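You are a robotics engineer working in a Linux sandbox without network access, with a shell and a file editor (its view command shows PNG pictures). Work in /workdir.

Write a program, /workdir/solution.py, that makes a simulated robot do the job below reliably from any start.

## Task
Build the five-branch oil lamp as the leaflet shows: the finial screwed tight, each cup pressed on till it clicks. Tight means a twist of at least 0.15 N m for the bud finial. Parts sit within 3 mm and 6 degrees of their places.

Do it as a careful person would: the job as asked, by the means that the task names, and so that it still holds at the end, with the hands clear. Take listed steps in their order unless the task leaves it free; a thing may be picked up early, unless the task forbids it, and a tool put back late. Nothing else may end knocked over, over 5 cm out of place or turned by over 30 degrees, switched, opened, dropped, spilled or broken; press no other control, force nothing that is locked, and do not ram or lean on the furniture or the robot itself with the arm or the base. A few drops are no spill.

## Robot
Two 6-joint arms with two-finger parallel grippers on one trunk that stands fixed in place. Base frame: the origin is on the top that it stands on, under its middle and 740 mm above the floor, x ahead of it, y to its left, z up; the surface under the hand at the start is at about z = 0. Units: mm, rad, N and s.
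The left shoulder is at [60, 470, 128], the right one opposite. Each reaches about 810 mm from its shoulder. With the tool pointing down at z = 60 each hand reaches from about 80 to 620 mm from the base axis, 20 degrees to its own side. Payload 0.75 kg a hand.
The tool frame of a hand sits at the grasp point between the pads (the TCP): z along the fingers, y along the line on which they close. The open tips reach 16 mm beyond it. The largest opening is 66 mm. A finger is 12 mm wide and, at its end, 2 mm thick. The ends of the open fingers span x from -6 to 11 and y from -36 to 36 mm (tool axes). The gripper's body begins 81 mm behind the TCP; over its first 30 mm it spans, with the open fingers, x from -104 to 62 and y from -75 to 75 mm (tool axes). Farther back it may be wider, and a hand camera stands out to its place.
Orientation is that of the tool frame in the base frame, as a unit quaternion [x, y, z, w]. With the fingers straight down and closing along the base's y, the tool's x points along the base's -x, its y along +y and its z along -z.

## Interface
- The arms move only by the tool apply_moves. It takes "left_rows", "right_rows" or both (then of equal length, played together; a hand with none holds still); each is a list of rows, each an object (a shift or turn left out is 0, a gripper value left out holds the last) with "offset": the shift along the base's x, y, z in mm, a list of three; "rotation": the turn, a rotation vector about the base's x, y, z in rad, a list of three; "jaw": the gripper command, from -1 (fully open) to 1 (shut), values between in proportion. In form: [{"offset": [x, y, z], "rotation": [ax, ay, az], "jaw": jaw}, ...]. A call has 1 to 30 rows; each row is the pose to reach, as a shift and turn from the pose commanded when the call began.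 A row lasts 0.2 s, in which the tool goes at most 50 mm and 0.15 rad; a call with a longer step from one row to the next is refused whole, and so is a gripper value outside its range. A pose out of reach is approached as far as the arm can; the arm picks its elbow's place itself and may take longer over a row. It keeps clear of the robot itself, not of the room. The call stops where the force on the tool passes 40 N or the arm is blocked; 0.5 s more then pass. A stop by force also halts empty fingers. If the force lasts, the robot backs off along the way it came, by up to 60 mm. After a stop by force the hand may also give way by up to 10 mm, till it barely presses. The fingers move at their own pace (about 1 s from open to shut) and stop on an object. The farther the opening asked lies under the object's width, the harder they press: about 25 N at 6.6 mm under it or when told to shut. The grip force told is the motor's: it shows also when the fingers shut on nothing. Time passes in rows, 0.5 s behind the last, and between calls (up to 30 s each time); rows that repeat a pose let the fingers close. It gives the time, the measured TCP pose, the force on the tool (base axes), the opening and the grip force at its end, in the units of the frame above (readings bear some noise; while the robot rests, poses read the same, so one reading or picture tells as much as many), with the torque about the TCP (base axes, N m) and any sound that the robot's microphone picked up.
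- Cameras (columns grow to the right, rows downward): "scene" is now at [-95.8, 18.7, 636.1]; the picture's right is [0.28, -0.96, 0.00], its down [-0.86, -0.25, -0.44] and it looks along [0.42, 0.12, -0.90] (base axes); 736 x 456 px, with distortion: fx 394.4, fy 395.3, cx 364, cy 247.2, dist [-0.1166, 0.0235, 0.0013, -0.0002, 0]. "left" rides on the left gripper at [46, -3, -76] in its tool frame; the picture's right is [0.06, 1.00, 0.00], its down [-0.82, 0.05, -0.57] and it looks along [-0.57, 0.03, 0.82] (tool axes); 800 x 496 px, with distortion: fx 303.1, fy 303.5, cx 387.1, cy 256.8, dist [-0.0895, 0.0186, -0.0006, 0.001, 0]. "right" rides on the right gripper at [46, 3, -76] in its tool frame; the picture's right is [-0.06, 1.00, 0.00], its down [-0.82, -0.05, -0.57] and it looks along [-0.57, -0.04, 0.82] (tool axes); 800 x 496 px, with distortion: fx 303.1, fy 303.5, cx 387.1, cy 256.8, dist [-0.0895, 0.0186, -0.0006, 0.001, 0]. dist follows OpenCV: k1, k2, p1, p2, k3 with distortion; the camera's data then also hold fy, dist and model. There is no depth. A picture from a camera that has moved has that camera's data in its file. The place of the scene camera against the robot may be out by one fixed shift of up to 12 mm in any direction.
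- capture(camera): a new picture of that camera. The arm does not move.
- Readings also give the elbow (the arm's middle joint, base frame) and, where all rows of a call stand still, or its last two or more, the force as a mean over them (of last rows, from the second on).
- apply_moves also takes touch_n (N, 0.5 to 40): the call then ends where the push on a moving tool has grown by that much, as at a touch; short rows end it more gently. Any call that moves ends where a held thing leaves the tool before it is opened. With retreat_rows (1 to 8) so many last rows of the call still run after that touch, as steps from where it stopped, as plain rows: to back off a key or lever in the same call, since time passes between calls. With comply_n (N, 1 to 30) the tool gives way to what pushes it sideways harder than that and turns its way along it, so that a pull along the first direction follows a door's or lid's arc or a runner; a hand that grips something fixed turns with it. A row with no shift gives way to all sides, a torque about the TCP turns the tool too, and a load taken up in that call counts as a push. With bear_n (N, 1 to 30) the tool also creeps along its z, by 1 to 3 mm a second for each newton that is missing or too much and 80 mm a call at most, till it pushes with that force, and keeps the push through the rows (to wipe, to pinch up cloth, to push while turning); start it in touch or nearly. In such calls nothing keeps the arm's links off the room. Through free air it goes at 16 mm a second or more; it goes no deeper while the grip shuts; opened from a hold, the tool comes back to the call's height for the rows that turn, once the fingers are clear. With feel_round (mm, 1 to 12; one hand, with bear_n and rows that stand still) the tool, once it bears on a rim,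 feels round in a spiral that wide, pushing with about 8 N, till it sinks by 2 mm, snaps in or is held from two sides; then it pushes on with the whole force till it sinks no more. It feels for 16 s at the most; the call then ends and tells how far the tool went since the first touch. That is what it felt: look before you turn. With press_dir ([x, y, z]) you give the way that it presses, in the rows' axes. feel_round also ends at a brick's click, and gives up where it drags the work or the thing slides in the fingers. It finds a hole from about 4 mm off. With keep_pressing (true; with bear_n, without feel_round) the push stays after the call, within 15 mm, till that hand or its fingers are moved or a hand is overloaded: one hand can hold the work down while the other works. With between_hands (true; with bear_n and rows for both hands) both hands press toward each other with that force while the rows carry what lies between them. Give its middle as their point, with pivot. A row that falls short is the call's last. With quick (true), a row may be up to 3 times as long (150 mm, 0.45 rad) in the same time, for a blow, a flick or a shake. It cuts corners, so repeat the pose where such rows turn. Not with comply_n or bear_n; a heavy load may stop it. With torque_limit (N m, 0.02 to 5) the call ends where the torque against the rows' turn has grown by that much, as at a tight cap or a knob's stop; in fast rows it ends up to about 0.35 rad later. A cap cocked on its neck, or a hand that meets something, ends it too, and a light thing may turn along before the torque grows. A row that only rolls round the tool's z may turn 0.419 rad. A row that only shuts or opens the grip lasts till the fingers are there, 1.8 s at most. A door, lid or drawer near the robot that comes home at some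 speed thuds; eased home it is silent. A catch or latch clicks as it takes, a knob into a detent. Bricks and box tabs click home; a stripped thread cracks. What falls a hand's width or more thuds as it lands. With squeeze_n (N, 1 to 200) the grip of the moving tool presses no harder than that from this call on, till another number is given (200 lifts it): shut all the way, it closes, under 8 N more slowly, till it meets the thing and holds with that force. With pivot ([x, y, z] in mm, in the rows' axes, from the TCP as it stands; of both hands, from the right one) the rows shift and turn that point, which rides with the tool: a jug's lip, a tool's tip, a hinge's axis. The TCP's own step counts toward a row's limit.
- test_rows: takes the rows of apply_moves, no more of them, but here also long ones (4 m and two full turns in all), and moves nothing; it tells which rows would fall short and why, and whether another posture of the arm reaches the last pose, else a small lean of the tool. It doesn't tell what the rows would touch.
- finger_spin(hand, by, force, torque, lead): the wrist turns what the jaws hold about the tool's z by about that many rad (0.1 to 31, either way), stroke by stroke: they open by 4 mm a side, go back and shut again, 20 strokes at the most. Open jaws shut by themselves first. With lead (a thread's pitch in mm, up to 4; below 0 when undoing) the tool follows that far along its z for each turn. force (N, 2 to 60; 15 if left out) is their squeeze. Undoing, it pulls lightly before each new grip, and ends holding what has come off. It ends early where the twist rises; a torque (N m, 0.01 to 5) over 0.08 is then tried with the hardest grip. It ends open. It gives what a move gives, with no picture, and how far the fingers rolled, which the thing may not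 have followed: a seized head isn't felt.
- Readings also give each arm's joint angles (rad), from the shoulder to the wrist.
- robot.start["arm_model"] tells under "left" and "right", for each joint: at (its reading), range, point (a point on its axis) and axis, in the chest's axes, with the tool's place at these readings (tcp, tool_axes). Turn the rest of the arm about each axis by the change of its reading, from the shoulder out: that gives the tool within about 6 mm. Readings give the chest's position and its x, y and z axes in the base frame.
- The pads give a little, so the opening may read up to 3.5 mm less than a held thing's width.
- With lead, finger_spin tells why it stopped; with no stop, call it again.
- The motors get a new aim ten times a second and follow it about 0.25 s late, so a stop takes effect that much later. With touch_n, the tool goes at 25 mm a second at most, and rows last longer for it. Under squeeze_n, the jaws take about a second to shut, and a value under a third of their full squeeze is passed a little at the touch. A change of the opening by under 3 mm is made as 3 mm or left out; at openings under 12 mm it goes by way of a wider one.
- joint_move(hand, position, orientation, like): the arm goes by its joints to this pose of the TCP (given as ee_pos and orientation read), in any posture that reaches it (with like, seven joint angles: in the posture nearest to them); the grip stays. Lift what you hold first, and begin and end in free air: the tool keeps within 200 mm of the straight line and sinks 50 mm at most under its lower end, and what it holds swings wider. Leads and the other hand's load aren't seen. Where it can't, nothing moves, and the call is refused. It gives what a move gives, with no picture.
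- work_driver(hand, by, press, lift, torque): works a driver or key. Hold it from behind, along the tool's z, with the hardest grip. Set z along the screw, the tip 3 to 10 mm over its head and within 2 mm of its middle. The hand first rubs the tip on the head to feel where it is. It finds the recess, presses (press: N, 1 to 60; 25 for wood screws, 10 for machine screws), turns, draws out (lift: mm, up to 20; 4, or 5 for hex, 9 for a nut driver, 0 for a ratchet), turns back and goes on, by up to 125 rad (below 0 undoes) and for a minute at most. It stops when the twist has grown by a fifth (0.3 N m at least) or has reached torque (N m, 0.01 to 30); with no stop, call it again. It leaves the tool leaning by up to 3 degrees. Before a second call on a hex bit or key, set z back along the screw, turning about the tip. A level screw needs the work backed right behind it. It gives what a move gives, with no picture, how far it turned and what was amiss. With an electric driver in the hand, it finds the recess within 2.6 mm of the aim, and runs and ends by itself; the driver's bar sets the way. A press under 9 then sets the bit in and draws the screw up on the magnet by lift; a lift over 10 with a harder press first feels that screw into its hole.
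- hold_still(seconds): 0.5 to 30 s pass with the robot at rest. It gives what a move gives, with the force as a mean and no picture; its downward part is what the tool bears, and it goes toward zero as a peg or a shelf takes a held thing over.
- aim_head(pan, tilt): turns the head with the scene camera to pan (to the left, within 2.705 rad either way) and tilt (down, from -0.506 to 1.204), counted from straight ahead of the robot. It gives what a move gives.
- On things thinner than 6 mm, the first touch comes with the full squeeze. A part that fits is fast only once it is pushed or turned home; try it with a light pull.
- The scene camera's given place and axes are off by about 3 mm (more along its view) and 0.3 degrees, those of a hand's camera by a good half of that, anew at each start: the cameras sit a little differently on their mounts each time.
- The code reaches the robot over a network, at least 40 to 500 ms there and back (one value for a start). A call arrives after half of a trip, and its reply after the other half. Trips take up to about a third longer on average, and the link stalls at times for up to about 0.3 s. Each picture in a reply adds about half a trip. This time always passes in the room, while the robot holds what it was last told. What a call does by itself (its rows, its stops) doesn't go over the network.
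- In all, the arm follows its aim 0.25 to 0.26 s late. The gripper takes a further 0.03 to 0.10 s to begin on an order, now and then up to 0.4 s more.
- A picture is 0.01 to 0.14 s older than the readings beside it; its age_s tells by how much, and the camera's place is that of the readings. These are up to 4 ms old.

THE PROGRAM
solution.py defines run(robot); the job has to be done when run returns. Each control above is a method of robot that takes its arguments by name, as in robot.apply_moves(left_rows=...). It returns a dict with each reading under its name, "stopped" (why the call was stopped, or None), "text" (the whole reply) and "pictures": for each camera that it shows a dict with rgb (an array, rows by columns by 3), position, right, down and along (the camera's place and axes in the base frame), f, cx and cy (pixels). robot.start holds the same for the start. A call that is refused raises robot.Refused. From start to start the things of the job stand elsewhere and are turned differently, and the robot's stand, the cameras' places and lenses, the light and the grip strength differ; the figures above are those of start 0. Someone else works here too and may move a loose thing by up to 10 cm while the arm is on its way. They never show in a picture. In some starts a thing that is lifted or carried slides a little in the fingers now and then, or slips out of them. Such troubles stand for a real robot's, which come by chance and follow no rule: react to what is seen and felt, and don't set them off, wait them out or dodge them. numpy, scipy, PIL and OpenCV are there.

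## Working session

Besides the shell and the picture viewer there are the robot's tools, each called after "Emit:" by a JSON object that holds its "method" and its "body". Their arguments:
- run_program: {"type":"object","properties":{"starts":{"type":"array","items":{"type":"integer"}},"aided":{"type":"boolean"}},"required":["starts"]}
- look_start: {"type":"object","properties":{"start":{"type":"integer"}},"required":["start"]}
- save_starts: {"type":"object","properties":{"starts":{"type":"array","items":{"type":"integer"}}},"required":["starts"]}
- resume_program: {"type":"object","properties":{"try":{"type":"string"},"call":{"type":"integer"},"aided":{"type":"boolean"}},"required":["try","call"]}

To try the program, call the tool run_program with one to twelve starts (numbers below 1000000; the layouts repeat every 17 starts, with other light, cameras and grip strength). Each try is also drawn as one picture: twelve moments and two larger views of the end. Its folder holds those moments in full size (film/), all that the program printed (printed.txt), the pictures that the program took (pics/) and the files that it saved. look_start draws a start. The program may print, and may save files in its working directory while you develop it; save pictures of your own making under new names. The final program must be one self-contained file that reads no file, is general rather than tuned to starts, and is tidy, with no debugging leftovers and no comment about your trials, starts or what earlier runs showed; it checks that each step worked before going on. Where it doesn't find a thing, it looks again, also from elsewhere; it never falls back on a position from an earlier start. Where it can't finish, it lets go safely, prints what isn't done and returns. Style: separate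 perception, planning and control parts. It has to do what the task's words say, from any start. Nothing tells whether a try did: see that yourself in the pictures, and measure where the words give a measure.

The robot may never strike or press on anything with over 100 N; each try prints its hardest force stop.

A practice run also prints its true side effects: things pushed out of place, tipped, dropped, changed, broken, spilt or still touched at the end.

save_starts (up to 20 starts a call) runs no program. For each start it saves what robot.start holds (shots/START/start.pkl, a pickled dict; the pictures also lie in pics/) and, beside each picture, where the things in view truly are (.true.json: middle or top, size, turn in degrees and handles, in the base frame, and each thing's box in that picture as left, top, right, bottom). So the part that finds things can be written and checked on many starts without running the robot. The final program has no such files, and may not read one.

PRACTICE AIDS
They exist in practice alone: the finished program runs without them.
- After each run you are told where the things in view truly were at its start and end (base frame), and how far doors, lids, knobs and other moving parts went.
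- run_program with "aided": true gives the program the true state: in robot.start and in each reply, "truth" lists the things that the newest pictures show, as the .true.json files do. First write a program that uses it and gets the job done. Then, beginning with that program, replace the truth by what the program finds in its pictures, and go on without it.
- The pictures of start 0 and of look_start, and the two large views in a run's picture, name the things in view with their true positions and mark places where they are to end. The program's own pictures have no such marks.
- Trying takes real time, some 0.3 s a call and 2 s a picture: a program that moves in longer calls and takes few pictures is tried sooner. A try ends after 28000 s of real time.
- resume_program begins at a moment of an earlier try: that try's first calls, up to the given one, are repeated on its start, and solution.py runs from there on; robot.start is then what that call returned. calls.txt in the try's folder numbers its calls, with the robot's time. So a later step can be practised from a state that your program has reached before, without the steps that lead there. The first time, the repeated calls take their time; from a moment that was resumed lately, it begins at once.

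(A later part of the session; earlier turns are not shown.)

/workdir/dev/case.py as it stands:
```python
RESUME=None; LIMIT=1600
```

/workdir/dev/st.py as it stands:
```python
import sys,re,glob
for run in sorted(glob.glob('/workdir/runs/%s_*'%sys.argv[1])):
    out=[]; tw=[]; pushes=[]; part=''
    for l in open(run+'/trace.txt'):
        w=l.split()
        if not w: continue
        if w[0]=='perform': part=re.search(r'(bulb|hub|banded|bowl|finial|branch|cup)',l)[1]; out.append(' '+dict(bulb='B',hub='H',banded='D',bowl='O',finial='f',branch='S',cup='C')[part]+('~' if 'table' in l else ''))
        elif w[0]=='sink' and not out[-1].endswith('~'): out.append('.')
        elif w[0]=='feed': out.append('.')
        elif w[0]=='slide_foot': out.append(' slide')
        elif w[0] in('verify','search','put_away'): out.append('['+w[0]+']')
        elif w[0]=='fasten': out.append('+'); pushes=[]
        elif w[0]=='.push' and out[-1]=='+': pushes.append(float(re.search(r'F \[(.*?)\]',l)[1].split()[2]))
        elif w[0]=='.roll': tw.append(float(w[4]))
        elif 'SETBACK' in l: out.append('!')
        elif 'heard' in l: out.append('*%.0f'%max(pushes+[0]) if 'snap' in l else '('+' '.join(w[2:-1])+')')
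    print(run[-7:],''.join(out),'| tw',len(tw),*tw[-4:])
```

Emit:
{"method": "run_program", "body": {"starts": [40,44,47,49,50,51,55,58,63,65,53,54], "aided": true}}

```text
start 40: the program ran to its end; ended at 1476 s after 1018 calls; force stops 0; side effects: none; picture: runs/044_start40/film.png
truly, at the start (base frame, mm): lamp foot middle [200.0, -12.0, 100.0], turned 55.0 degrees; bulb stem middle [503.0, 254.0, 22.0], turned 129.0 degrees; five-hole hub middle [491.0, 103.0, 16.0], turned -92.0 degrees; banded stem middle [317.0, -132.0, 26.0], turned -136.0 degrees; top bowl middle [353.0, -202.0, 11.0], turned 13.0 degrees; scroll branch middle [374.0, 145.0, 14.0], turned -28.0 degrees; scroll branch middle [164.0, 133.0, 14.0], turned 141.0 degrees; scroll branch middle [280.0, 355.0, 8.0], turned -176.0 degrees; scroll branch middle [343.0, 8.0, 14.0], turned -124.0 degrees; scroll branch middle [209.0, 234.0, 14.0], turned -129.0 degrees; bud finial middle [186.0, -161.0, 26.0], turned 12.0 degrees; wick cup middle [395.0, -87.0, 13.0], turned 165.0 degrees; wick cup middle [389.0, -320.0, 13.0], turned -147.0 degrees; wick cup middle [448.0, -14.0, 13.0], turned 81.0 degrees; wick cup middle [229.0, -322.0, 13.0], turned 139.0 degrees; wick cup middle [470.0, -365.0, 13.0], turned -177.0 degrees
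truly, at the end (base frame, mm): lamp foot middle [200.0, -11.0, 100.0], turned 54.0 degrees; bulb stem middle [200.0, -11.0, 62.0], turned 85.0 degrees; five-hole hub middle [200.0, -11.0, 99.0], turned -108.0 degrees; banded stem middle [200.0, -11.0, 141.0], turned -82.0 degrees; top bowl middle [200.0, -11.0, 178.0], turned 88.0 degrees; scroll branch middle [182.0, -67.0, 107.0], turned -108.0 degrees; scroll branch middle [182.0, 44.0, 107.0], turned 108.0 degrees; scroll branch middle [142.0, -11.0, 107.0], turned -180.0 degrees; scroll branch middle [247.0, -45.0, 107.0], turned -36.0 degrees; scroll branch middle [247.0, 23.0, 107.0], turned 36.0 degrees; bud finial middle [200.0, -11.0, 215.0], turned 158.0 degrees; wick cup middle [172.0, -96.0, 136.0], turned -168.0 degrees; wick cup middle [272.0, 41.0, 136.0], turned 83.0 degrees; wick cup middle [272.0, -64.0, 136.0], turned 89.0 degrees; wick cup middle [110.0, -11.0, 136.0], turned -42.0 degrees; wick cup middle [172.0, 74.0, 136.0], turned -53.0 degrees
The lamp is built.
calls 1018 real 3179 cpu 196 lamp 16

start 44: the program ran to its end; ended at 1730 s after 1087 calls; force stops 0; side effects: none; picture: runs/044_start44/film.png
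truly, at the start (base frame, mm): lamp foot middle [325.0, 122.0, 100.0], turned 118.0 degrees; bulb stem middle [130.0, 236.0, 22.0], turned -41.0 degrees; five-hole hub middle [486.0, 223.0, 16.0], turned -87.0 degrees; banded stem middle [187.0, 245.0, 26.0], turned -98.0 degrees; top bowl middle [487.0, -32.0, 11.0], turned -141.0 degrees; scroll branch middle [162.0, 585.0, 14.0], turned 176.0 degrees; scroll branch middle [346.0, 279.0, 14.0], turned 157.0 degrees; scroll branch middle [505.0, 561.0, 14.0], turned -67.0 degrees; scroll branch middle [180.0, 378.0, 14.0], turned -132.0 degrees; scroll branch middle [484.0, 327.0, 14.0], turned -90.0 degrees; bud finial middle [333.0, -48.0, 26.0], turned -109.0 degrees; wick cup middle [193.0, -1.0, 13.0], turned -121.0 degrees; wick cup middle [370.0, -139.0, 13.0], turned 14.0 degrees; wick cup middle [143.0, -97.0, 13.0], turned 156.0 degrees; wick cup middle [487.0, 85.0, 13.0], turned 116.0 degrees; wick cup middle [443.0, -131.0, 13.0], turned 25.0 degrees
truly, at the end (base frame, mm): lamp foot middle [285.0, 182.0, 100.0], turned 120.0 degrees; bulb stem middle [285.0, 182.0, 62.0], turned -152.0 degrees; five-hole hub middle [285.0, 182.0, 99.0], turned -90.0 degrees; banded stem middle [285.0, 182.0, 141.0], turned 156.0 degrees; top bowl middle [285.0, 181.0, 178.0], turned -128.0 degrees; scroll branch middle [319.0, 229.0, 107.0], turned 54.0 degrees; scroll branch middle [285.0, 124.0, 107.0], turned -90.0 degrees; scroll branch middle [251.0, 229.0, 107.0], turned 126.0 degrees; scroll branch middle [340.0, 164.0, 107.0], turned -18.0 degrees; scroll branch middle [230.0, 164.0, 107.0], turned -162.0 degrees; bud finial middle [285.0, 182.0, 215.0], turned 35.0 degrees; wick cup middle [200.0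, 154.0, 136.0], turned -104.0 degrees; wick cup middle [233.0, 254.0, 136.0], turned 110.0 degrees; wick cup middle [285.0, 93.0, 136.0], turned -115.0 degrees; wick cup middle [338.0, 254.0, 136.0], turned 127.0 degrees; wick cup middle [370.0, 154.0, 136.0], turned -5.0 degrees
The lamp is built.
calls 1087 real 3723 cpu 187 lamp 16

start 47: the program ran to its end; ended at 1707 s after 1132 calls; force stops 0; side effects: none; picture: runs/044_start47/film.png
truly, at the start (base frame, mm): lamp foot middle [302.0, 100.0, 100.0], turned -91.0 degrees; bulb stem middle [303.0, 239.0, 22.0], turned 9.0 degrees; five-hole hub middle [421.0, 262.0, 16.0], turned -96.0 degrees; banded stem middle [178.0, -83.0, 26.0], turned -5.0 degrees; top bowl middle [134.0, 101.0, 11.0], turned -111.0 degrees; scroll branch middle [41.0, 179.0, 14.0], turned -59.0 degrees; scroll branch middle [161.0, 192.0, 14.0], turned -152.0 degrees; scroll branch middle [419.0, 392.0, 14.0], turned -101.0 degrees; scroll branch middle [437.0, 88.0, 14.0], turned 26.0 degrees; scroll branch middle [256.0, 294.0, 8.0], turned -4.0 degrees; bud finial middle [309.0, -187.0, 26.0], turned -166.0 degrees; wick cup middle [439.0, -128.0, 13.0], turned 25.0 degrees; wick cup middle [292.0, -265.0, 13.0], turned -176.0 degrees; wick cup middle [365.0, -20.0, 13.0], turned 122.0 degrees; wick cup middle [177.0, 7.0, 13.0], turned -28.0 degrees; wick cup middle [261.0, -4.0, 13.0], turned -91.0 degrees
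truly, at the end (base frame, mm): lamp foot middle [300.0, 101.0, 100.0], turned -100.0 degrees; bulb stem middle [300.0, 101.0, 62.0], turned -14.0 degrees; five-hole hub middle [300.0, 101.0, 99.0], turned 4.0 degrees; banded stem middle [300.0, 101.0, 141.0], turned 12.0 degrees; top bowl middle [300.0, 101.0, 178.0], turned -148.0 degrees; scroll branch middle [314.0, 157.0, 107.0], turned 76.0 degrees; scroll branch middle [256.0, 64.0, 107.0], turned -140.0 degrees; scroll branch middle [358.0, 105.0, 107.0], turned 4.0 degrees; scroll branch middle [251.0, 132.0, 107.0], turned 148.0 degrees; scroll branch middle [322.0, 47.0, 107.0], turned -68.0 degrees; bud finial middle [300.0, 101.0, 215.0], turned 16.0 degrees; wick cup middle [224.0, 148.0, 136.0], turned -37.0 degrees; wick cup middle [390.0, 107.0, 136.0], turned 95.0 degrees; wick cup middle [334.0, 18.0, 136.0], turned 97.0 degrees; wick cup middle [322.0, 188.0, 136.0], turned -42.0 degrees; wick cup middle [232.0, 43.0, 136.0], turned -108.0 degrees
The lamp is built.
calls 1132 real 3728 cpu 211 lamp 16

start 49: the program ran to its end; ended at 1829 s after 1114 calls; force stops 0; side effects: none; picture: runs/044_start49/film.png
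truly, at the start (base frame, mm): lamp foot middle [290.0, -5.0, 100.0], turned -173.0 degrees; bulb stem middle [302.0, -341.0, 22.0], turned -53.0 degrees; five-hole hub middle [505.0, 26.0, 16.0], turned -86.0 degrees; banded stem middle [250.0, -161.0, 26.0], turned -98.0 degrees; top bowl middle [413.0, -225.0, 11.0], turned -148.0 degrees; scroll branch middle [238.0, 167.0, 14.0], turned -29.0 degrees; scroll branch middle [502.0, 149.0, 14.0], turned -67.0 degrees; scroll branch middle [523.0, 251.0, 14.0], turned 37.0 degrees; scroll branch middle [287.0, 279.0, 8.0], turned -65.0 degrees; scroll branch middle [202.0, 353.0, 14.0], turned -144.0 degrees; bud finial middle [313.0, -258.0, 26.0], turned 19.0 degrees; wick cup middle [214.0, -451.0, 13.0], turned 45.0 degrees; wick cup middle [392.0, -368.0, 13.0], turned -103.0 degrees; wick cup middle [129.0, -77.0, 13.0], turned -132.0 degrees; wick cup middle [482.0, -379.0, 13.0], turned -33.0 degrees; wick cup middle [498.0, -129.0, 13.0], turned -3.0 degrees
truly, at the end (base frame, mm): lamp foot middle [246.0, -29.0, 100.0], turned -173.0 degrees; bulb stem middle [246.0, -29.0, 62.0], turned 127.0 degrees; five-hole hub middle [246.0, -29.0, 99.0], turned -101.0 degrees; banded stem middle [246.0, -28.0, 141.0], turned -36.0 degrees; top bowl middle [246.0, -28.0, 178.0], turned -74.0 degrees; scroll branch middle [288.0, 12.0, 107.0], turned 43.0 degrees; scroll branch middle [221.0, 24.0, 107.0], turned 115.0 degrees; scroll branch middle [297.0, -57.0, 107.0], turned -29.0 degrees; scroll branch middle [235.0, -86.0, 107.0], turned -101.0 degrees; scroll branch middle [188.0, -36.0, 107.0], turned -173.0 degrees; bud finial middle [246.0, -29.0, 215.0], turned 142.0 degrees; wick cup middle [310.0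, 33.0, 136.0], turned 42.0 degrees; wick cup middle [324.0, -71.0, 136.0], turned 18.0 degrees; wick cup middle [229.0, -117.0, 136.0], turned -130.0 degrees; wick cup middle [208.0, 52.0, 136.0], turned 113.0 degrees; wick cup middle [157.0, -40.0, 136.0], turned 36.0 degrees
Setback: the wick cup is not where it was
The lamp is built.
calls 1114 real 3814 cpu 202 lamp 16

start 50: the program ran to its end; ended at 1805 s after 1216 calls; force stops 0; side effects: none; picture: runs/044_start50/film.png
truly, at the start (base frame, mm): lamp foot middle [307.0, -11.0, 100.0], turned -175.0 degrees; bulb stem middle [224.0, 163.0, 22.0], turned -81.0 degrees; five-hole hub middle [409.0, 120.0, 16.0], turned -96.0 degrees; banded stem middle [240.0, -167.0, 26.0], turned -34.0 degrees; top bowl middle [439.0, -184.0, 11.0], turned -150.0 degrees; scroll branch middle [282.0, 494.0, 14.0], turned -69.0 degrees; scroll branch middle [230.0, 341.0, 8.0], turned 2.0 degrees; scroll branch middle [203.0, 288.0, 14.0], turned -9.0 degrees; scroll branch middle [129.0, 56.0, 14.0], turned 19.0 degrees; scroll branch middle [445.0, 198.0, 8.0], turned -175.0 degrees; bud finial middle [472.0, 44.0, 26.0], turned 172.0 degrees; wick cup middle [298.0, -280.0, 13.0], turned -143.0 degrees; wick cup middle [431.0, -68.0, 13.0], turned -16.0 degrees; wick cup middle [355.0, -389.0, 13.0], turned 168.0 degrees; wick cup middle [482.0, -368.0, 13.0], turned 68.0 degrees; wick cup middle [174.0, -363.0, 13.0], turned 96.0 degrees
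truly, at the end (base frame, mm): lamp foot middle [249.0, 67.0, 100.0], turned -178.0 degrees; bulb stem middle [250.0, 68.0, 62.0], turned -130.0 degrees; five-hole hub middle [250.0, 67.0, 99.0], turned -125.0 degrees; banded stem middle [249.0, 68.0, 141.0], turned -23.0 degrees; top bowl middle [249.0, 67.0, 178.0], turned -152.0 degrees; scroll branch middle [285.0, 21.0, 107.0], turned -53.0 degrees; scroll branch middle [216.0, 19.0, 107.0], turned -125.0 degrees; scroll branch middle [194.0, 84.0, 107.0], turned 163.0 degrees; scroll branch middle [305.0, 86.0, 107.0], turned 19.0 degrees; scroll branch middle [249.0, 125.0, 107.0], turned 91.0 degrees; bud finial middle [249.0, 67.0, 215.0], turned -131.0 degrees; wick cup middle [198.0, -6.0, 136.0], turned 108.0 degrees; wick cup middle [303.0, -4.0, 136.0], turned -9.0 degrees; wick cup middle [334.0, 96.0, 136.0], turned 125.0 degrees; wick cup middle [249.0, 157.0, 136.0], turned 160.0 degrees; wick cup middle [164.0, 93.0, 136.0], turned -10.0 degrees
The lamp is built.
calls 1216 real 3794 cpu 257 lamp 16

start 51: the program ran to its end; ended at 1580 s after 1030 calls; force stops 0; side effects: none; picture: runs/044_start51/film.png
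truly, at the start (base frame, mm): lamp foot middle [287.0, -30.0, 100.0], turned -93.0 degrees; bulb stem middle [203.0, 330.0, 22.0], turned -90.0 degrees; five-hole hub middle [394.0, 115.0, 16.0], turned -73.0 degrees; banded stem middle [106.0, -297.0, 26.0], turned -85.0 degrees; top bowl middle [342.0, -176.0, 11.0], turned -34.0 degrees; scroll branch middle [257.0, 140.0, 14.0], turned -173.0 degrees; scroll branch middle [404.0, 241.0, 14.0], turned -80.0 degrees; scroll branch middle [162.0, -110.0, 14.0], turned -97.0 degrees; scroll branch middle [250.0, 521.0, 14.0], turned -104.0 degrees; scroll branch middle [158.0, 133.0, 14.0], turned 159.0 degrees; bud finial middle [307.0, 70.0, 26.0], turned -68.0 degrees; wick cup middle [410.0, -34.0, 13.0], turned 110.0 degrees; wick cup middle [477.0, -287.0, 13.0], turned 50.0 degrees; wick cup middle [483.0, -374.0, 13.0], turned -48.0 degrees; wick cup middle [259.0, -301.0, 13.0], turned 100.0 degrees; wick cup middle [222.0, -173.0, 13.0], turned 32.0 degrees
truly, at the end (base frame, mm): lamp foot middle [287.0, -28.0, 100.0], turned -102.0 degrees; bulb stem middle [287.0, -29.0, 62.0], turned 22.0 degrees; five-hole hub middle [286.0, -29.0, 99.0], turned -32.0 degrees; banded stem middle [288.0, -28.0, 141.0], turned 29.0 degrees; top bowl middle [288.0, -28.0, 178.0], turned 19.0 degrees; scroll branch middle [265.0, 25.0, 107.0], turned 112.0 degrees; scroll branch middle [331.0, 9.0, 107.0], turned 40.0 degrees; scroll branch middle [336.0, -60.0, 107.0], turned -32.0 degrees; scroll branch middle [272.0, -85.0, 107.0], turned -104.0 degrees; scroll branch middle [229.0, -32.0, 107.0], turned -176.0 degrees; bud finial middle [287.0, -28.0, 215.0], turned 27.0 degrees; wick cup middle [362.0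, -76.0, 136.0], turned 30.0 degrees; wick cup middle [254.0, 55.0, 136.0], turned 100.0 degrees; wick cup middle [356.0, 29.0, 136.0], turned 36.0 degrees; wick cup middle [197.0, -34.0, 136.0], turned -90.0 degrees; wick cup middle [265.0, -115.0, 136.0], turned 76.0 degrees
The lamp is built.
calls 1030 real 3391 cpu 199 lamp 16

start 55: the program ran to its end; ended at 1802 s after 1211 calls; force stops 0; side effects: none; picture: runs/044_start55/film.png
truly, at the start (base frame, mm): lamp foot middle [361.0, -62.0, 100.0], turned -95.0 degrees; bulb stem middle [112.0, -123.0, 22.0], turned 110.0 degrees; five-hole hub middle [486.0, 103.0, 16.0], turned -79.0 degrees; banded stem middle [310.0, -231.0, 26.0], turned -178.0 degrees; top bowl middle [489.0, -229.0, 11.0], turned 4.0 degrees; scroll branch middle [186.0, 412.0, 14.0], turned -101.0 degrees; scroll branch middle [176.0, 226.0, 14.0], turned 157.0 degrees; scroll branch middle [402.0, 240.0, 8.0], turned 117.0 degrees; scroll branch middle [465.0, 251.0, 14.0], turned -132.0 degrees; scroll branch middle [224.0, 22.0, 14.0], turned -88.0 degrees; bud finial middle [374.0, -212.0, 26.0], turned 43.0 degrees; wick cup middle [386.0, -374.0, 13.0], turned -101.0 degrees; wick cup middle [415.0, -459.0, 13.0], turned 131.0 degrees; wick cup middle [163.0, -261.0, 13.0], turned -41.0 degrees; wick cup middle [504.0, -20.0, 13.0], turned -161.0 degrees; wick cup middle [225.0, -122.0, 13.0], turned 35.0 degrees
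truly, at the end (base frame, mm): lamp foot middle [258.0, -139.0, 100.0], turned -142.0 degrees; bulb stem middle [257.0, -139.0, 62.0], turned 82.0 degrees; five-hole hub middle [258.0, -139.0, 99.0], turned 167.0 degrees; banded stem middle [257.0, -139.0, 141.0], turned -166.0 degrees; top bowl middle [258.0, -139.0, 178.0], turned -1.0 degrees; scroll branch middle [311.0, -117.0, 107.0], turned 23.0 degrees; scroll branch middle [252.0, -81.0, 107.0], turned 95.0 degrees; scroll branch middle [227.0, -189.0, 107.0], turned -121.0 degrees; scroll branch middle [201.0, -126.0, 107.0], turned 167.0 degrees; scroll branch middle [295.0, -183.0, 107.0], turned -49.0 degrees; bud finial middle [258.0, -139.0, 215.0], turned 126.0 degrees; wick cup middle [316.0, -207.0, 136.0], turned 60.0 degrees; wick cup middle [340.0, -105.0, 136.0], turned 17.0 degrees; wick cup middle [170.0, -119.0, 136.0], turned 67.0 degrees; wick cup middle [249.0, -50.0, 136.0], turned 160.0 degrees; wick cup middle [211.0, -215.0, 136.0], turned 7.0 degrees
The lamp is built.
calls 1211 real 3839 cpu 234 lamp 16

start 58: the program ran to its end; ended at 1818 s after 1201 calls; force stops 0; side effects: none; picture: runs/044_start58/film.png
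truly, at the start (base frame, mm): lamp foot middle [167.0, -135.0, 100.0], turned -12.0 degrees; bulb stem middle [196.0, 264.0, 22.0], turned -23.0 degrees; five-hole hub middle [390.0, 40.0, 16.0], turned -106.0 degrees; banded stem middle [471.0, -198.0, 26.0], turned -25.0 degrees; top bowl middle [321.0, -246.0, 11.0], turned 30.0 degrees; scroll branch middle [303.0, 221.0, 27.0], turned 7.0 degrees; scroll branch middle [525.0, 318.0, 14.0], turned -165.0 degrees; scroll branch middle [479.0, 178.0, 14.0], turned 102.0 degrees; scroll branch middle [467.0, -48.0, 14.0], turned -172.0 degrees; bud finial middle [293.0, -316.0, 26.0], turned -178.0 degrees; wick cup middle [243.0, 30.0, 13.0], turned -131.0 degrees; wick cup middle [366.0, -380.0, 13.0], turned 3.0 degrees; wick cup middle [298.0, -139.0, 13.0], turned 83.0 degrees; wick cup middle [194.0, -387.0, 13.0], turned 58.0 degrees; wick cup middle [191.0, -264.0, 13.0], turned -91.0 degrees; branch board middle [360.0, 305.0, 10.0], turned -90.0 degrees
truly, at the end (base frame, mm): lamp foot middle [167.0, -135.0, 100.0], turned -17.0 degrees; bulb stem middle [167.0, -135.0, 62.0], turned 175.0 degrees; five-hole hub middle [166.0, -135.0, 99.0], turned -83.0 degrees; banded stem middle [166.0, -135.0, 141.0], turned 10.0 degrees; top bowl middle [166.0, -135.0, 178.0], turned 115.0 degrees; scroll branch middle [174.0, -193.0, 107.0], turned -83.0 degrees; scroll branch middle [126.0, -93.0, 107.0], turned 133.0 degrees; scroll branch middle [114.0, -160.0, 107.0], turned -155.0 degrees; scroll branch middle [223.0, -146.0, 107.0], turned -11.0 degrees; scroll branch middle [194.0, -84.0, 107.0], turned 61.0 degrees; bud finial middle [167.0, -135.0, 215.0], turned -35.0 degrees; wick cup middle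 [104.0, -70.0, 136.0], turned -168.0 degrees; wick cup middle [178.0, -224.0, 136.0], turned 128.0 degrees; wick cup middle [209.0, -56.0, 136.0], turned -125.0 degrees; wick cup middle [85.0, -173.0, 136.0], turned -143.0 degrees; wick cup middle [254.0, -152.0, 136.0], turned -177.0 degrees
Setback: the scroll branch has slid too far in the fingers
Setback: the scroll branch has slid too far in the fingers
Setback: the wick cup slipped out of the fingers
The lamp is built.
calls 1201 real 3959 cpu 234 lamp 16

start 63: the program ran to its end; ended at 1572 s after 1087 calls; force stops 0; side effects: none; picture: runs/044_start63/film.png
truly, at the start (base frame, mm): lamp foot middle [327.0, 90.0, 100.0], turned -91.0 degrees; bulb stem middle [164.0, -114.0, 22.0], turned 95.0 degrees; five-hole hub middle [475.0, 103.0, 16.0], turned -121.0 degrees; banded stem middle [246.0, -25.0, 26.0], turned -159.0 degrees; top bowl middle [294.0, -139.0, 11.0], turned -160.0 degrees; scroll branch middle [458.0, 205.0, 14.0], turned -14.0 degrees; scroll branch middle [327.0, 437.0, 28.0], turned 0.0 degrees; scroll branch middle [219.0, 324.0, 14.0], turned 108.0 degrees; scroll branch middle [613.0, 296.0, 14.0], turned 129.0 degrees; scroll branch middle [345.0, 226.0, 27.0], turned 160.0 degrees; bud finial middle [146.0, -51.0, 26.0], turned -35.0 degrees; wick cup middle [440.0, -273.0, 13.0], turned 123.0 degrees; wick cup middle [220.0, -250.0, 13.0], turned -175.0 degrees; wick cup middle [488.0, -354.0, 13.0], turned -147.0 degrees; wick cup middle [310.0, -291.0, 13.0], turned -95.0 degrees; wick cup middle [246.0, -357.0, 13.0], turned -167.0 degrees
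truly, at the end (base frame, mm): lamp foot middle [266.0, 107.0, 100.0], turned -103.0 degrees; bulb stem middle [266.0, 108.0, 62.0], turned 107.0 degrees; five-hole hub middle [267.0, 107.0, 99.0], turned -136.0 degrees; banded stem middle [267.0, 108.0, 141.0], turned -127.0 degrees; top bowl middle [267.0, 107.0, 178.0], turned -139.0 degrees; scroll branch middle [324.0, 116.0, 107.0], turned 8.0 degrees; scroll branch middle [277.0, 165.0, 107.0], turned 80.0 degrees; scroll branch middle [225.0, 67.0, 107.0], turned -136.0 degrees; scroll branch middle [292.0, 55.0, 107.0], turned -64.0 degrees; scroll branch middle [216.0, 135.0, 107.0], turned 152.0 degrees; bud finial middle [266.0, 107.0, 215.0], turned 67.0 degrees; wick cup middle [188.0, 149.0, 136.0], turned 40.0 degrees; wick cup middle [306.0, 27.0, 136.0], turned 57.0 degrees; wick cup middle [284.0, 195.0, 136.0], turned -81.0 degrees; wick cup middle [202.0, 45.0, 136.0], turned 159.0 degrees; wick cup middle [355.0, 120.0, 136.0], turned 141.0 degrees
Setback: stopped in row 2 (left hand): the held thing left the tool; the commanded pose is now the measured one
The lamp is built.
calls 1087 real 3432 cpu 197 lamp 16

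start 65: the program ran to its end; ended at 1722 s after 1176 calls; force stops 1, the hardest at 40 N; side effects: none; picture: runs/044_start65/film.png
truly, at the start (base frame, mm): lamp foot middle [451.0, -90.0, 100.0], turned -172.0 degrees; bulb stem middle [235.0, 132.0, 22.0], turned 148.0 degrees; five-hole hub middle [481.0, 42.0, 16.0], turned -124.0 degrees; banded stem middle [313.0, -22.0, 26.0], turned -1.0 degrees; top bowl middle [472.0, -300.0, 11.0], turned 156.0 degrees; scroll branch middle [475.0, 231.0, 14.0], turned 176.0 degrees; scroll branch middle [159.0, 244.0, 14.0], turned 108.0 degrees; scroll branch middle [236.0, -90.0, 14.0], turned 120.0 degrees; scroll branch middle [510.0, 295.0, 14.0], turned 3.0 degrees; scroll branch middle [219.0, 300.0, 14.0], turned -74.0 degrees; bud finial middle [233.0, -290.0, 26.0], turned -107.0 degrees; wick cup middle [324.0, -407.0, 13.0], turned -54.0 degrees; wick cup middle [160.0, -178.0, 13.0], turned -113.0 degrees; wick cup middle [342.0, -241.0, 13.0], turned 141.0 degrees; wick cup middle [479.0, -386.0, 13.0], turned 150.0 degrees; wick cup middle [168.0, -315.0, 13.0], turned 23.0 degrees
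truly, at the end (base frame, mm): lamp foot middle [290.0, -129.0, 100.0], turned -178.0 degrees; bulb stem middle [290.0, -129.0, 62.0], turned 130.0 degrees; five-hole hub middle [291.0, -129.0, 99.0], turned -69.0 degrees; banded stem middle [290.0, -129.0, 141.0], turned 55.0 degrees; top bowl middle [290.0, -129.0, 178.0], turned 153.0 degrees; scroll branch middle [245.0, -166.0, 107.0], turned -141.0 degrees; scroll branch middle [306.0, -73.0, 107.0], turned 75.0 degrees; scroll branch middle [242.0, -97.0, 107.0], turned 147.0 degrees; scroll branch middle [311.0, -184.0, 107.0], turned -69.0 degrees; scroll branch middle [349.0, -127.0, 107.0], turned 3.0 degrees; bud finial middle [290.0, -129.0, 215.0], turned 6.0 degrees; wick cup middle [380.0, -126.0, 136.0], turned -113.0 degrees; wick cup middle [216.0, -80.0, 136.0], turned -23.0 degrees; wick cup middle [322.0, -213.0, 136.0], turned -5.0 degrees; wick cup middle [314.0, -43.0, 136.0], turned 76.0 degrees; wick cup middle [221.0, -185.0, 136.0], turned -60.0 degrees
Setback: stopped in row 3 (right hand): the force on the tool passed its limit at 40 N (the readings are from after the stop); the commanded pose is now the measured one
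Setback: the arm was held up on its way
Setback: the five-hole hub is not where it was
The lamp is built.
calls 1176 real 3685 cpu 241 lamp 16

start 53: the program ran to its end; ended at 1920 s after 1244 calls; force stops 0; side effects: none; picture: runs/044_start53/film.png
truly, at the start (base frame, mm): lamp foot middle [370.0, -168.0, 100.0], turned 97.0 degrees; bulb stem middle [138.0, 8.0, 22.0], turned -50.0 degrees; five-hole hub middle [421.0, -17.0, 16.0], turned -85.0 degrees; banded stem middle [211.0, -273.0, 26.0], turned -158.0 degrees; top bowl middle [431.0, -329.0, 11.0], turned -152.0 degrees; scroll branch middle [111.0, 115.0, 14.0], turned -129.0 degrees; scroll branch middle [152.0, 360.0, 14.0], turned -146.0 degrees; scroll branch middle [373.0, 119.0, 14.0], turned 51.0 degrees; scroll branch middle [329.0, -7.0, 14.0], turned -92.0 degrees; scroll branch middle [271.0, 426.0, 27.0], turned -25.0 degrees; bud finial middle [247.0, -14.0, 26.0], turned 106.0 degrees; wick cup middle [271.0, 68.0, 13.0], turned -105.0 degrees; wick cup middle [109.0, -152.0, 13.0], turned -131.0 degrees; wick cup middle [264.0, -387.0, 13.0], turned -127.0 degrees; wick cup middle [229.0, -151.0, 13.0], turned 22.0 degrees; wick cup middle [283.0, -303.0, 13.0], turned 73.0 degrees
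truly, at the end (base frame, mm): lamp foot middle [309.0, -206.0, 100.0], turned 96.0 degrees; bulb stem middle [309.0, -206.0, 62.0], turned -126.0 degrees; five-hole hub middle [309.0, -206.0, 99.0], turned -107.0 degrees; banded stem middle [308.0, -205.0, 141.0], turned -56.0 degrees; top bowl middle [308.0, -205.0, 178.0], turned -167.0 degrees; scroll branch middle [291.0, -261.0, 107.0], turned -107.0 degrees; scroll branch middle [356.0, -240.0, 107.0], turned -35.0 degrees; scroll branch middle [290.0, -151.0, 107.0], turned 109.0 degrees; scroll branch middle [356.0, -171.0, 107.0], turned 37.0 degrees; scroll branch middle [251.0, -207.0, 107.0], turned -179.0 degrees; bud finial middle [309.0, -206.0, 215.0], turned -178.0 degrees; wick cup middle [429.0, -119.0, 16.0], turned -143.0 degrees; wick cup middle [219.0, -207.0, 136.0], turned -143.0 degrees; wick cup middle [381.0, -153.0, 136.0], turned -152.0 degrees; wick cup middle [280.0, -121.0, 136.0], turned -3.0 degrees; wick cup middle [382.0, -258.0, 136.0], turned -8.0 degrees
Setback: the scroll branch slipped out of the fingers
Setback: the wick cup slipped out of the fingers
Setback: there is no way to bring a wick cup to its place
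Setback: there is no way to bring a wick cup to its place
Setback: there is no way to bring a wick cup to its place
Setback: there is no way to bring a wick cup to its place
Setback: there is no way to bring a wick cup to its place
Setback: there is no way to bring a wick cup to its place
Setback: there is no way to bring a wick cup to its place
Setback: there is no way to bring a wick cup to its place
Setback: there is no way to bring a wick cup to its place
Setback: there is no way to bring a wick cup to its place
Not done: 1 x wick cup not mounted
calls 1244 real 4034 cpu 222 lamp 15

start 54: the program ran to its end; ended at 528 s after 214 calls; force stops 8, the hardest at 40 N; side effects: lamp foot is still touched; picture: runs/044_start54/film.png
truly, at the start (base frame, mm): lamp foot middle [140.0, 153.0, 100.0], turned 51.0 degrees; bulb stem middle [323.0, -250.0, 22.0], turned -78.0 degrees; five-hole hub middle [460.0, -39.0, 16.0], turned -71.0 degrees; banded stem middle [467.0, -331.0, 26.0], turned -176.0 degrees; top bowl middle [459.0, -178.0, 11.0], turned 164.0 degrees; scroll branch middle [580.0, 185.0, 14.0], turned -24.0 degrees; scroll branch middle [476.0, 152.0, 14.0], turned 80.0 degrees; scroll branch middle [244.0, -9.0, 14.0], turned -52.0 degrees; scroll branch middle [359.0, 78.0, 14.0], turned 157.0 degrees; scroll branch middle [516.0, 378.0, 14.0], turned -21.0 degrees; bud finial middle [386.0, -184.0, 26.0], turned -125.0 degrees; wick cup middle [338.0, -49.0, 13.0], turned 134.0 degrees; wick cup middle [127.0, -1.0, 13.0], turned -153.0 degrees; wick cup middle [400.0, -257.0, 13.0], turned 6.0 degrees; wick cup middle [333.0, -127.0, 13.0], turned -80.0 degrees; wick cup middle [339.0, -395.0, 13.0], turned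 -68.0 degrees
truly, at the end (base frame, mm): lamp foot middle [366.0, 77.0, 115.0], turned 80.0 degrees; bulb stem middle [323.0, -250.0, 22.0], turned -78.0 degrees; five-hole hub middle [460.0, -39.0, 16.0], turned -71.0 degrees; banded stem middle [467.0, -331.0, 26.0], turned -176.0 degrees; top bowl middle [459.0, -178.0, 11.0], turned 164.0 degrees; scroll branch middle [580.0, 185.0, 14.0], turned -24.0 degrees; scroll branch middle [476.0, 152.0, 14.0], turned 80.0 degrees; scroll branch middle [245.0, -30.0, 14.0], turned -9.0 degrees; scroll branch middle [385.0, 130.0, 8.0], turned -163.0 degrees; bud finial middle [386.0, -184.0, 26.0], turned -125.0 degrees; wick cup middle [338.0, -49.0, 13.0], turned 134.0 degrees; wick cup middle [127.0, -1.0, 13.0], turned -153.0 degrees; wick cup middle [400.0, -257.0, 13.0], turned 6.0 degrees; wick cup middle [333.0, -127.0, 13.0], turned -80.0 degrees; wick cup middle [339.0, -395.0, 13.0], turned -68.0 degrees; branch board middle [362.0, 269.0, 10.0], turned -89.0 degrees
Setback: stopped in row 2 (left hand): the held thing left the tool; the commanded pose is now the measured one
Setback: stopped in row 2 (left hand): the held thing left the tool; the commanded pose is now the measured one
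Setback: stopped in row 2 (left hand): the held thing left the tool; the commanded pose is now the measured one
Setback: stopped in row 2 (left hand): the held thing left the tool; the commanded pose is now the measured one
Setback: stopped in row 2 (left hand): the held thing left the tool; the commanded pose is now the measured one
Setback: stopped in row 4 (left hand): the force on the tool passed its limit at 40 N (the readings are from after the stop); the commanded pose is now the measured one
Setback: stopped in row 3 (left hand): the force on the tool passed its limit at 40 N (the readings are from after the stop); the commanded pose is now the measured one
Setback: stopped in row 4 (left hand): the force on the tool passed its limit at 40 N (the readings are from after the stop); the commanded pose is now the measured one
Setback: stopped in row 4 (left hand): the force on the tool passed its limit at 40 N (the readings are from after the stop); the commanded pose is now the measured one
Setback: stopped in row 3 (left hand): the force on the tool passed its limit at 40 N (the readings are from after the stop); the commanded pose is now the measured one
Setback: stopped in row 3 (left hand): the force on the tool passed its limit at 40 N (the readings are from after the stop); the commanded pose is now the measured one
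Setback: stopped in row 3 (left hand): the force on the tool passed its limit at 40 N (the readings are from after the stop); the commanded pose is now the measured one
Setback: stopped in row 4 (left hand): the force on the tool passed its limit at 40 N (the readings are from after the stop); the commanded pose is now the measured one
Setback: there is no free way for the arm
Setback: there is no free way for the arm
Setback: there is no free way for the arm
Setback: there is no free way for the arm
Setback: there is no free way for the arm
Not done: 1 x bulb stem not mounted, 1 x five-hole hub not mounted, 1 x banded stem not mounted, 1 x top bowl not mounted, 1 x bud finial not mounted, 5 x scroll branch not mounted, 5 x wick cup not mounted
calls 214 real 1066 cpu 194 lamp 1
```

```bash
cd /workdir/dev; python st.py 044; cat tr.sh ov.sh; cat hooks.py
```

```text
start40  B. H. D. O. f..+ S~ S. S. S~ S. S. S~ S. C.+*13 C.+*17 C.+*17 C.+*17 C.+*17 | tw 109 0.17 0.23 0.3 0.32
start44  slide B. H. D. O. f~ f..+ S~ S. S~ S. S. S~ S. S. C.+*17 C.+*18 C.+*17 C.+*16 C~ C.+*19 | tw 108 0.19 0.24 0.25 0.31
start47  B. H. D. O. f~ f..+ S~ S.. S~ S~ S. S~ S. S. S~ S. C.+*18 C.+*18 C.+*15 C.+*16 C.+*18 | tw 110 0.17 0.25 0.28 0.35
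start49  slide B. H. D. O. f..+ S. S~ S. S~ S. S~ S.. S~ S.. C.+*16 C.+*19 C! C.+*18 C.+*17 C.+*18 | tw 109 0.18 0.22 0.25 0.33
start50  slide B. H. D. O. f~ f...+ S~ S~ S. S. S~ S~ S. S~ S~ S. S~ S. C.+*17 C.+*16 C.+*16 C.+*16 C~ C.+*17 | tw 107 0.0 0.1 0.28 0.38
start51  B. H. D. O. f~ f..+ S~ S. S. S. S.. S~ S. C.+*16 C.+*16 C.+*17 C.+*17 C.+*18 | tw 113 0.17 0.23 0.27 0.36
start53  slide B. H. D. O. f..+ S~! S~ S~ S. S. S~ S. S~ S. S~ S. C.+*17 C.+*18 C.+*16 C.+*15 C!![search]!![search]!![search]!![search]!![search]! | tw 108 0.16 0.23 0.26 0.3
start54  slide! slide![search] slide! slide![search] slide!!!!!!!!!!!!!! | tw 0
start55  C~ slide B. H. D. O. f..+ slide S~ S. S~ S. S~ S. S~ S.. S~ S. C.+*17 C.+*17 C.+*16 C.+*13 C.+*18 | tw 111 0.03 0.23 0.27 0.26
start58  B. H. D. O. f..+ S. S. S~ S. S~ S![put_away]. S.![put_away].[search] S~ S. S~ S. C.+*17 C.+*18 C.+*17 C! C.+*18 C.+*16 | tw 110 0.18 0.23 0.27 0.31
start63  slide! B. H. D. O. f..+ S. S~ S. S~ S. S. S~ S. C.+*16 C.+*20 C.+*19 C.+*18 C~ C.+*17 | tw 109 0.16 0.24 0.29 0.32
start65  S~ slide B. H!![put_away].[search] H! H. D. O. f..+ S. S~ S. S~ S. S~ S. S~ S. C.+*15 C.+*20 C.+*16 C.+*18 C.+*18 | tw 114 0.19 0.24 0.29 0.33
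#!/bin/bash
# tr.sh run from-call to-call [grep -v pattern]
awk -v a=$2 -v b=$3 '{ if (match($0,/#[0-9]+/)) n=substr($0,RSTART+1,RLENGTH-1)+0; if (n>=a && n<=b) print }' /workdir/runs/$1/trace.txt | grep -v "${4:-^$}" | sed 's/  */ /g; s/\[ /[/g; s/ \]/]/g' | cut -c1-170
#!/bin/bash
# overview of a run
/workdir/dev/tr.sh $1 ${2:-0} ${3:-9999} | grep 'perform\|slide_foot\|SETBACK\|STOP\|heard\|review\|False.*\[\|search\|put_away\|Error' | sed 's/ q \[.*//; s/ t[0-9]* / /; s/\. / /g; s/\.\]/]/g; s/scroll \|wick \| stem\|five-hole \|top \|bud //g; s/perform //' | cut -c1-150

# ---- development hooks (not part of the final program) ----
import pickle,sys,time,os,traceback,glob
sys.path.insert(0,'/workdir/dev')
cv2.setNumThreads(1); np.set_printoptions(precision=2,suppress=True,linewidth=200)
_G=globals(); _K=np.array([1,1,1,57.3,57.3,57.3])
class _D: calls=0; depth=0; f=None; robot=None; pics=0; shots=[]; sinking=None
def log(*a): print(' '*_D.depth+' '.join(('%.2f'%x if isinstance(x,(float,np.floating)) else str(x)) for x in a),file=_D.f,flush=True)
class _Robot:
    def __init__(s,r): s.r=r; s.start=r.start; s.Refused=r.Refused
    def __getattr__(s,n):
        def f(**k):
            if _D.calls>LIMIT: raise RuntimeError('call limit')
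            _D.calls+=1; x=_D.last=getattr(s.r,n)(**k)
            if x.get('stopped'): log('!! STOP',x['stopped'])
            for l in x['text'].split('\n'):
                if l.startswith('heard'): log('!!',l,'#%d'%_D.calls)
            return x
        return f
_names={id(v):k for k,v in _G.items() if isinstance(v,(Shape,type)) and not k.startswith('_')}
class _P(pickle.Pickler):
    def persistent_id(s,x): return 'robot' if isinstance(x,_Robot) else 'Setback' if x is _D.robot.Refused else _names.get(id(x))
class _U(pickle.Unpickler):
    def persistent_load(s,k): return _D.robot if k=='robot' else _G[k.replace('Worker','Fitter')]
def _dump(o,p):
    with open(p,'wb') as f: _P(f).dump(o)
def _load(p): return _U(open(p,'rb')).load()
def _desc(a):
    if isinstance(a,Move):
        g=a.grip.pose; return '%s %s at %s grip %s lean %.2f%s -> %s %s q %s'%(a.arm.name,a.part.shape.name,a.part.middle.round(),apply(g,PAD).round(),np.pi-lean(g),'io'[int(g[0,0]>0)],'seat' if a.station.seat else 'table',a.station.pose[:3,3].round(),a.arm.linkage.joints(a.station.pose@g))
    return a.name if isinstance(a,Arm) else a.shape.name if isinstance(a,Body) else ''
def _trace(cls,name,save=False,args=False):
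    f=getattr(cls,name,None)
    if f is None: return
    def g(self,*a,**k):
        log(name,'#%d'%_D.calls,'t%.0f'%(time.time()-_D.t0),*([_desc(x) for x in a] if args else []))
        if save: _dump((_D.job,self,name,a),'state_%d_%s.pkl'%(_D.calls,name))
        _D.depth+=1
        try:
            r=f(self,*a,**k)
            if isinstance(r,(bool,np.bool_)): log('->',r)
            return r
        except Setback as e:
            if not hasattr(e,'seen'): e.seen=1; log('!! SETBACK',e,'#%d'%_D.calls)
            raise
        finally: _D.depth-=1
    setattr(cls,name,g)
_vi=View.__init__
def _v(s,p,*a):
    _vi(s,p,*a); s.n=_D.calls; s.meta={k:v for k,v in p.items() if k!='rgb'}
    if _D.f: cv2.imwrite('v%d.png'%s.n,s.rgb[...,::-1])
View.__init__=_v
def _shot(tag,views,bodies):
    for v in views: _D.shots.append((tag,v.n,v.meta,v.world,[(b.shape,b.world) for b in v.screens],[(b.shape,b.world) for b in bodies]))
    f=Fit(views,bodies,[]); f.draw()
    for o in f.outlines: o.match(1.0)
    return f
def _wrapfit(name,get):
    f=getattr(Bench,name)
    def g(self,*a,**k):
        views,bodies,watch=get(self,*a); before=[b.world for b in watch]; r=f(self,*a,**k); fit=_shot(name,views,bodies)
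        ch=[to_twist(inverse(watch[0].parent.world@shift(*PAD))@watch[0].world@inverse(before[0])@watch[0].parent.world@shift(*PAD))*_K] if name=='locate_held' else [difference(b.world,w)*_K for b,w in zip(watch,before)]
        log(name,'v%d'%views[-1].n,r,np.array([fit.support(view=v) for v in views]),fit.support(watch[-1]),*ch); return r
    setattr(Bench,name,g)
_wrapfit('locate',lambda s,p,v:(v,[p],[p])); _wrapfit('locate_held',lambda s,p,v:([v],[p],[p])); _wrapfit('locate_lamp',lambda s,v,b:(v,s.lamp,list(dict.fromkeys([s.foot,b]))))
_tk=Bench.track
def _t2(s,p,v):
    before=p.pose; _tk(s,p,v); fit=_shot('track',[v],s.lamp+[p]); hub=s.mounted(HUB)[0]; tip=p.world@shift(z=-13)
    seat=min((hub.world@k for k in SOCKETS),key=lambda k:norm((k-tip)[:3,3]))
    log('track v%d'%v.n,'tip',to_twist(inverse(seat)@tip)*_K,'sup',fit.support(p),fit.support(),'sw %.1f'%(57.3*difference(p.pose,before)[4]))
Bench.track=_t2
_cf=Bench.sits
def _c2(s,p,v):
    r=_cf(s,p,v); f=Fit(v,[p],[],s.bodies()); f.draw(); [o.match(1.0) for o in f.outlines]; log('confirm',p.shape.name,'v%d'%v[-1].n,r,f.length(),f.support(),(to_twist(p.pose)*_K)[:3],57.3*lean(p.pose)); return r
Bench.sits=_c2
_rv=Bench.review
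def _r2(s,v):
    a=list(s.loose); b=s.board; _rv(s,v); d=lambda x:'%s %s lean %.2f'%(x.shape.name,x.middle.round(),lean(x.world))
    if s.lamp[1:]+a and (a!=s.loose or s.missing() or b is not s.board): log('review v%d'%v.n,'gone',[d(x) for x in a if x not in s.loose],'new',[d(x) for x in s.loose if x not in a],'missing',[x.name for x in s.missing()],'board' if b is not s.board else '')
Bench.review=_r2
def _wraparm(name):
    f=getattr(Arm,name)
    def g(s,*a,**k):
        f(s,*a,**k); ex=difference(s.linkage.pose(s.joints+s.excess()),s.pose)[:3]
        x=['miss',difference(a[0],s.pose)*_K] if name in('glide','trim') else ['miss',difference(s.linkage.pose(a[0]),s.pose)[:3]] if name=='swing' else [np.array(a[0]),'Tz',s.torque[2],'q5',s.joints[5],s.pose[:3,3]] if name=='roll' else [s.opening] if name=='grip' else [np.array(a[0]),'at',apply(s.held.world,_D.sinking[0])-_D.sinking[1] if _D.sinking and s.held else s.pose[:3,3]]
        log('.'+name,'#%d'%_D.calls,*x,'F',s.force,'p%.1f'%s.pressure,'ex',ex.round(1))
    setattr(Arm,name,g)
def _jac(L,q): return np.array([difference(L.pose(q+1e-5*e),L.pose(q)) for e in np.eye(6)])/1e-5
def _tau(a): return _jac(a.nominal,a.joints)@np.r_[a.force/1000,a.torque]
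_D.rec=[]; _play=Arm.play
def _pl(s,*a,**k):
    try: return _play(s,*a,**k)
    finally: _D.rec.append(dict(n=_D.calls,arm=s.name,aim=s.aim,q=s.joints,F=s.force,T=s.torque,tau=_tau(s),held=bool(s.held),t=_D.last['clock'],j=_D.last[s.name+'_joint angles']))
Arm.play=_pl
exec(open('/workdir/dev/case.py').read())
for _n in 'glide trim swing roll grip nudge push'.split(): _wraparm(_n)
for _c in [c for c in set(v for v in _G.values() if isinstance(v,type)) if isinstance(c,type) and c.__name__ in('Worker','Fitter','Job','Porter','Scout')]:
    if 'sink' in _c.__dict__:
        def _sk(s,arm,tip,mouth,*a,_f=_c.sink,**k): _D.sinking=(tip,mouth); return _f(s,arm,tip,mouth,*a,**k)
        _c.sink=_sk
    for _n in 'survey take_stock carry set_down gauge enter sink inspect tighten recover feed drive_home close_in retreat search check_lamp put_away examine verify'.split():
        if _n in _c.__dict__: _trace(_c,_n)
    for _n in 'step start_thread plug set_cup'.split():
        if _n in _c.__dict__: _trace(_c,_n,True)
    for _n in 'perform slide_foot fasten'.split():
        if _n in _c.__dict__ and _c is not Job: _trace(_c,_n,False,True)
_run=run; _ji=Job.__init__
def _j(s,r): _D.job=s; _ji(s,r)
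Job.__init__=_j
def run(robot):
    _D.f=open('trace.txt','w'); _D.robot=_Robot(robot); _D.t0=time.time()
    try:
        if RESUME:
            _D.job,obj,name,a=_load('/workdir/runs/%s/state_%d_%s.pkl'%RESUME); _D.calls=RESUME[1]; resumed(_D.job,obj,name,a)
        else: _run(_D.robot)
    except Setback: pass
    except Exception: log(traceback.format_exc()); print(traceback.format_exc()[-100:])
    finally:
        _dump(_D.shots,'shots.pkl'); _dump(_D.rec,'rec.pkl'); print('calls',_D.calls,'real %.0f cpu %.0f'%(time.time()-_D.t0,time.process_time()),'lamp',len(_D.job.bench.lamp))
```

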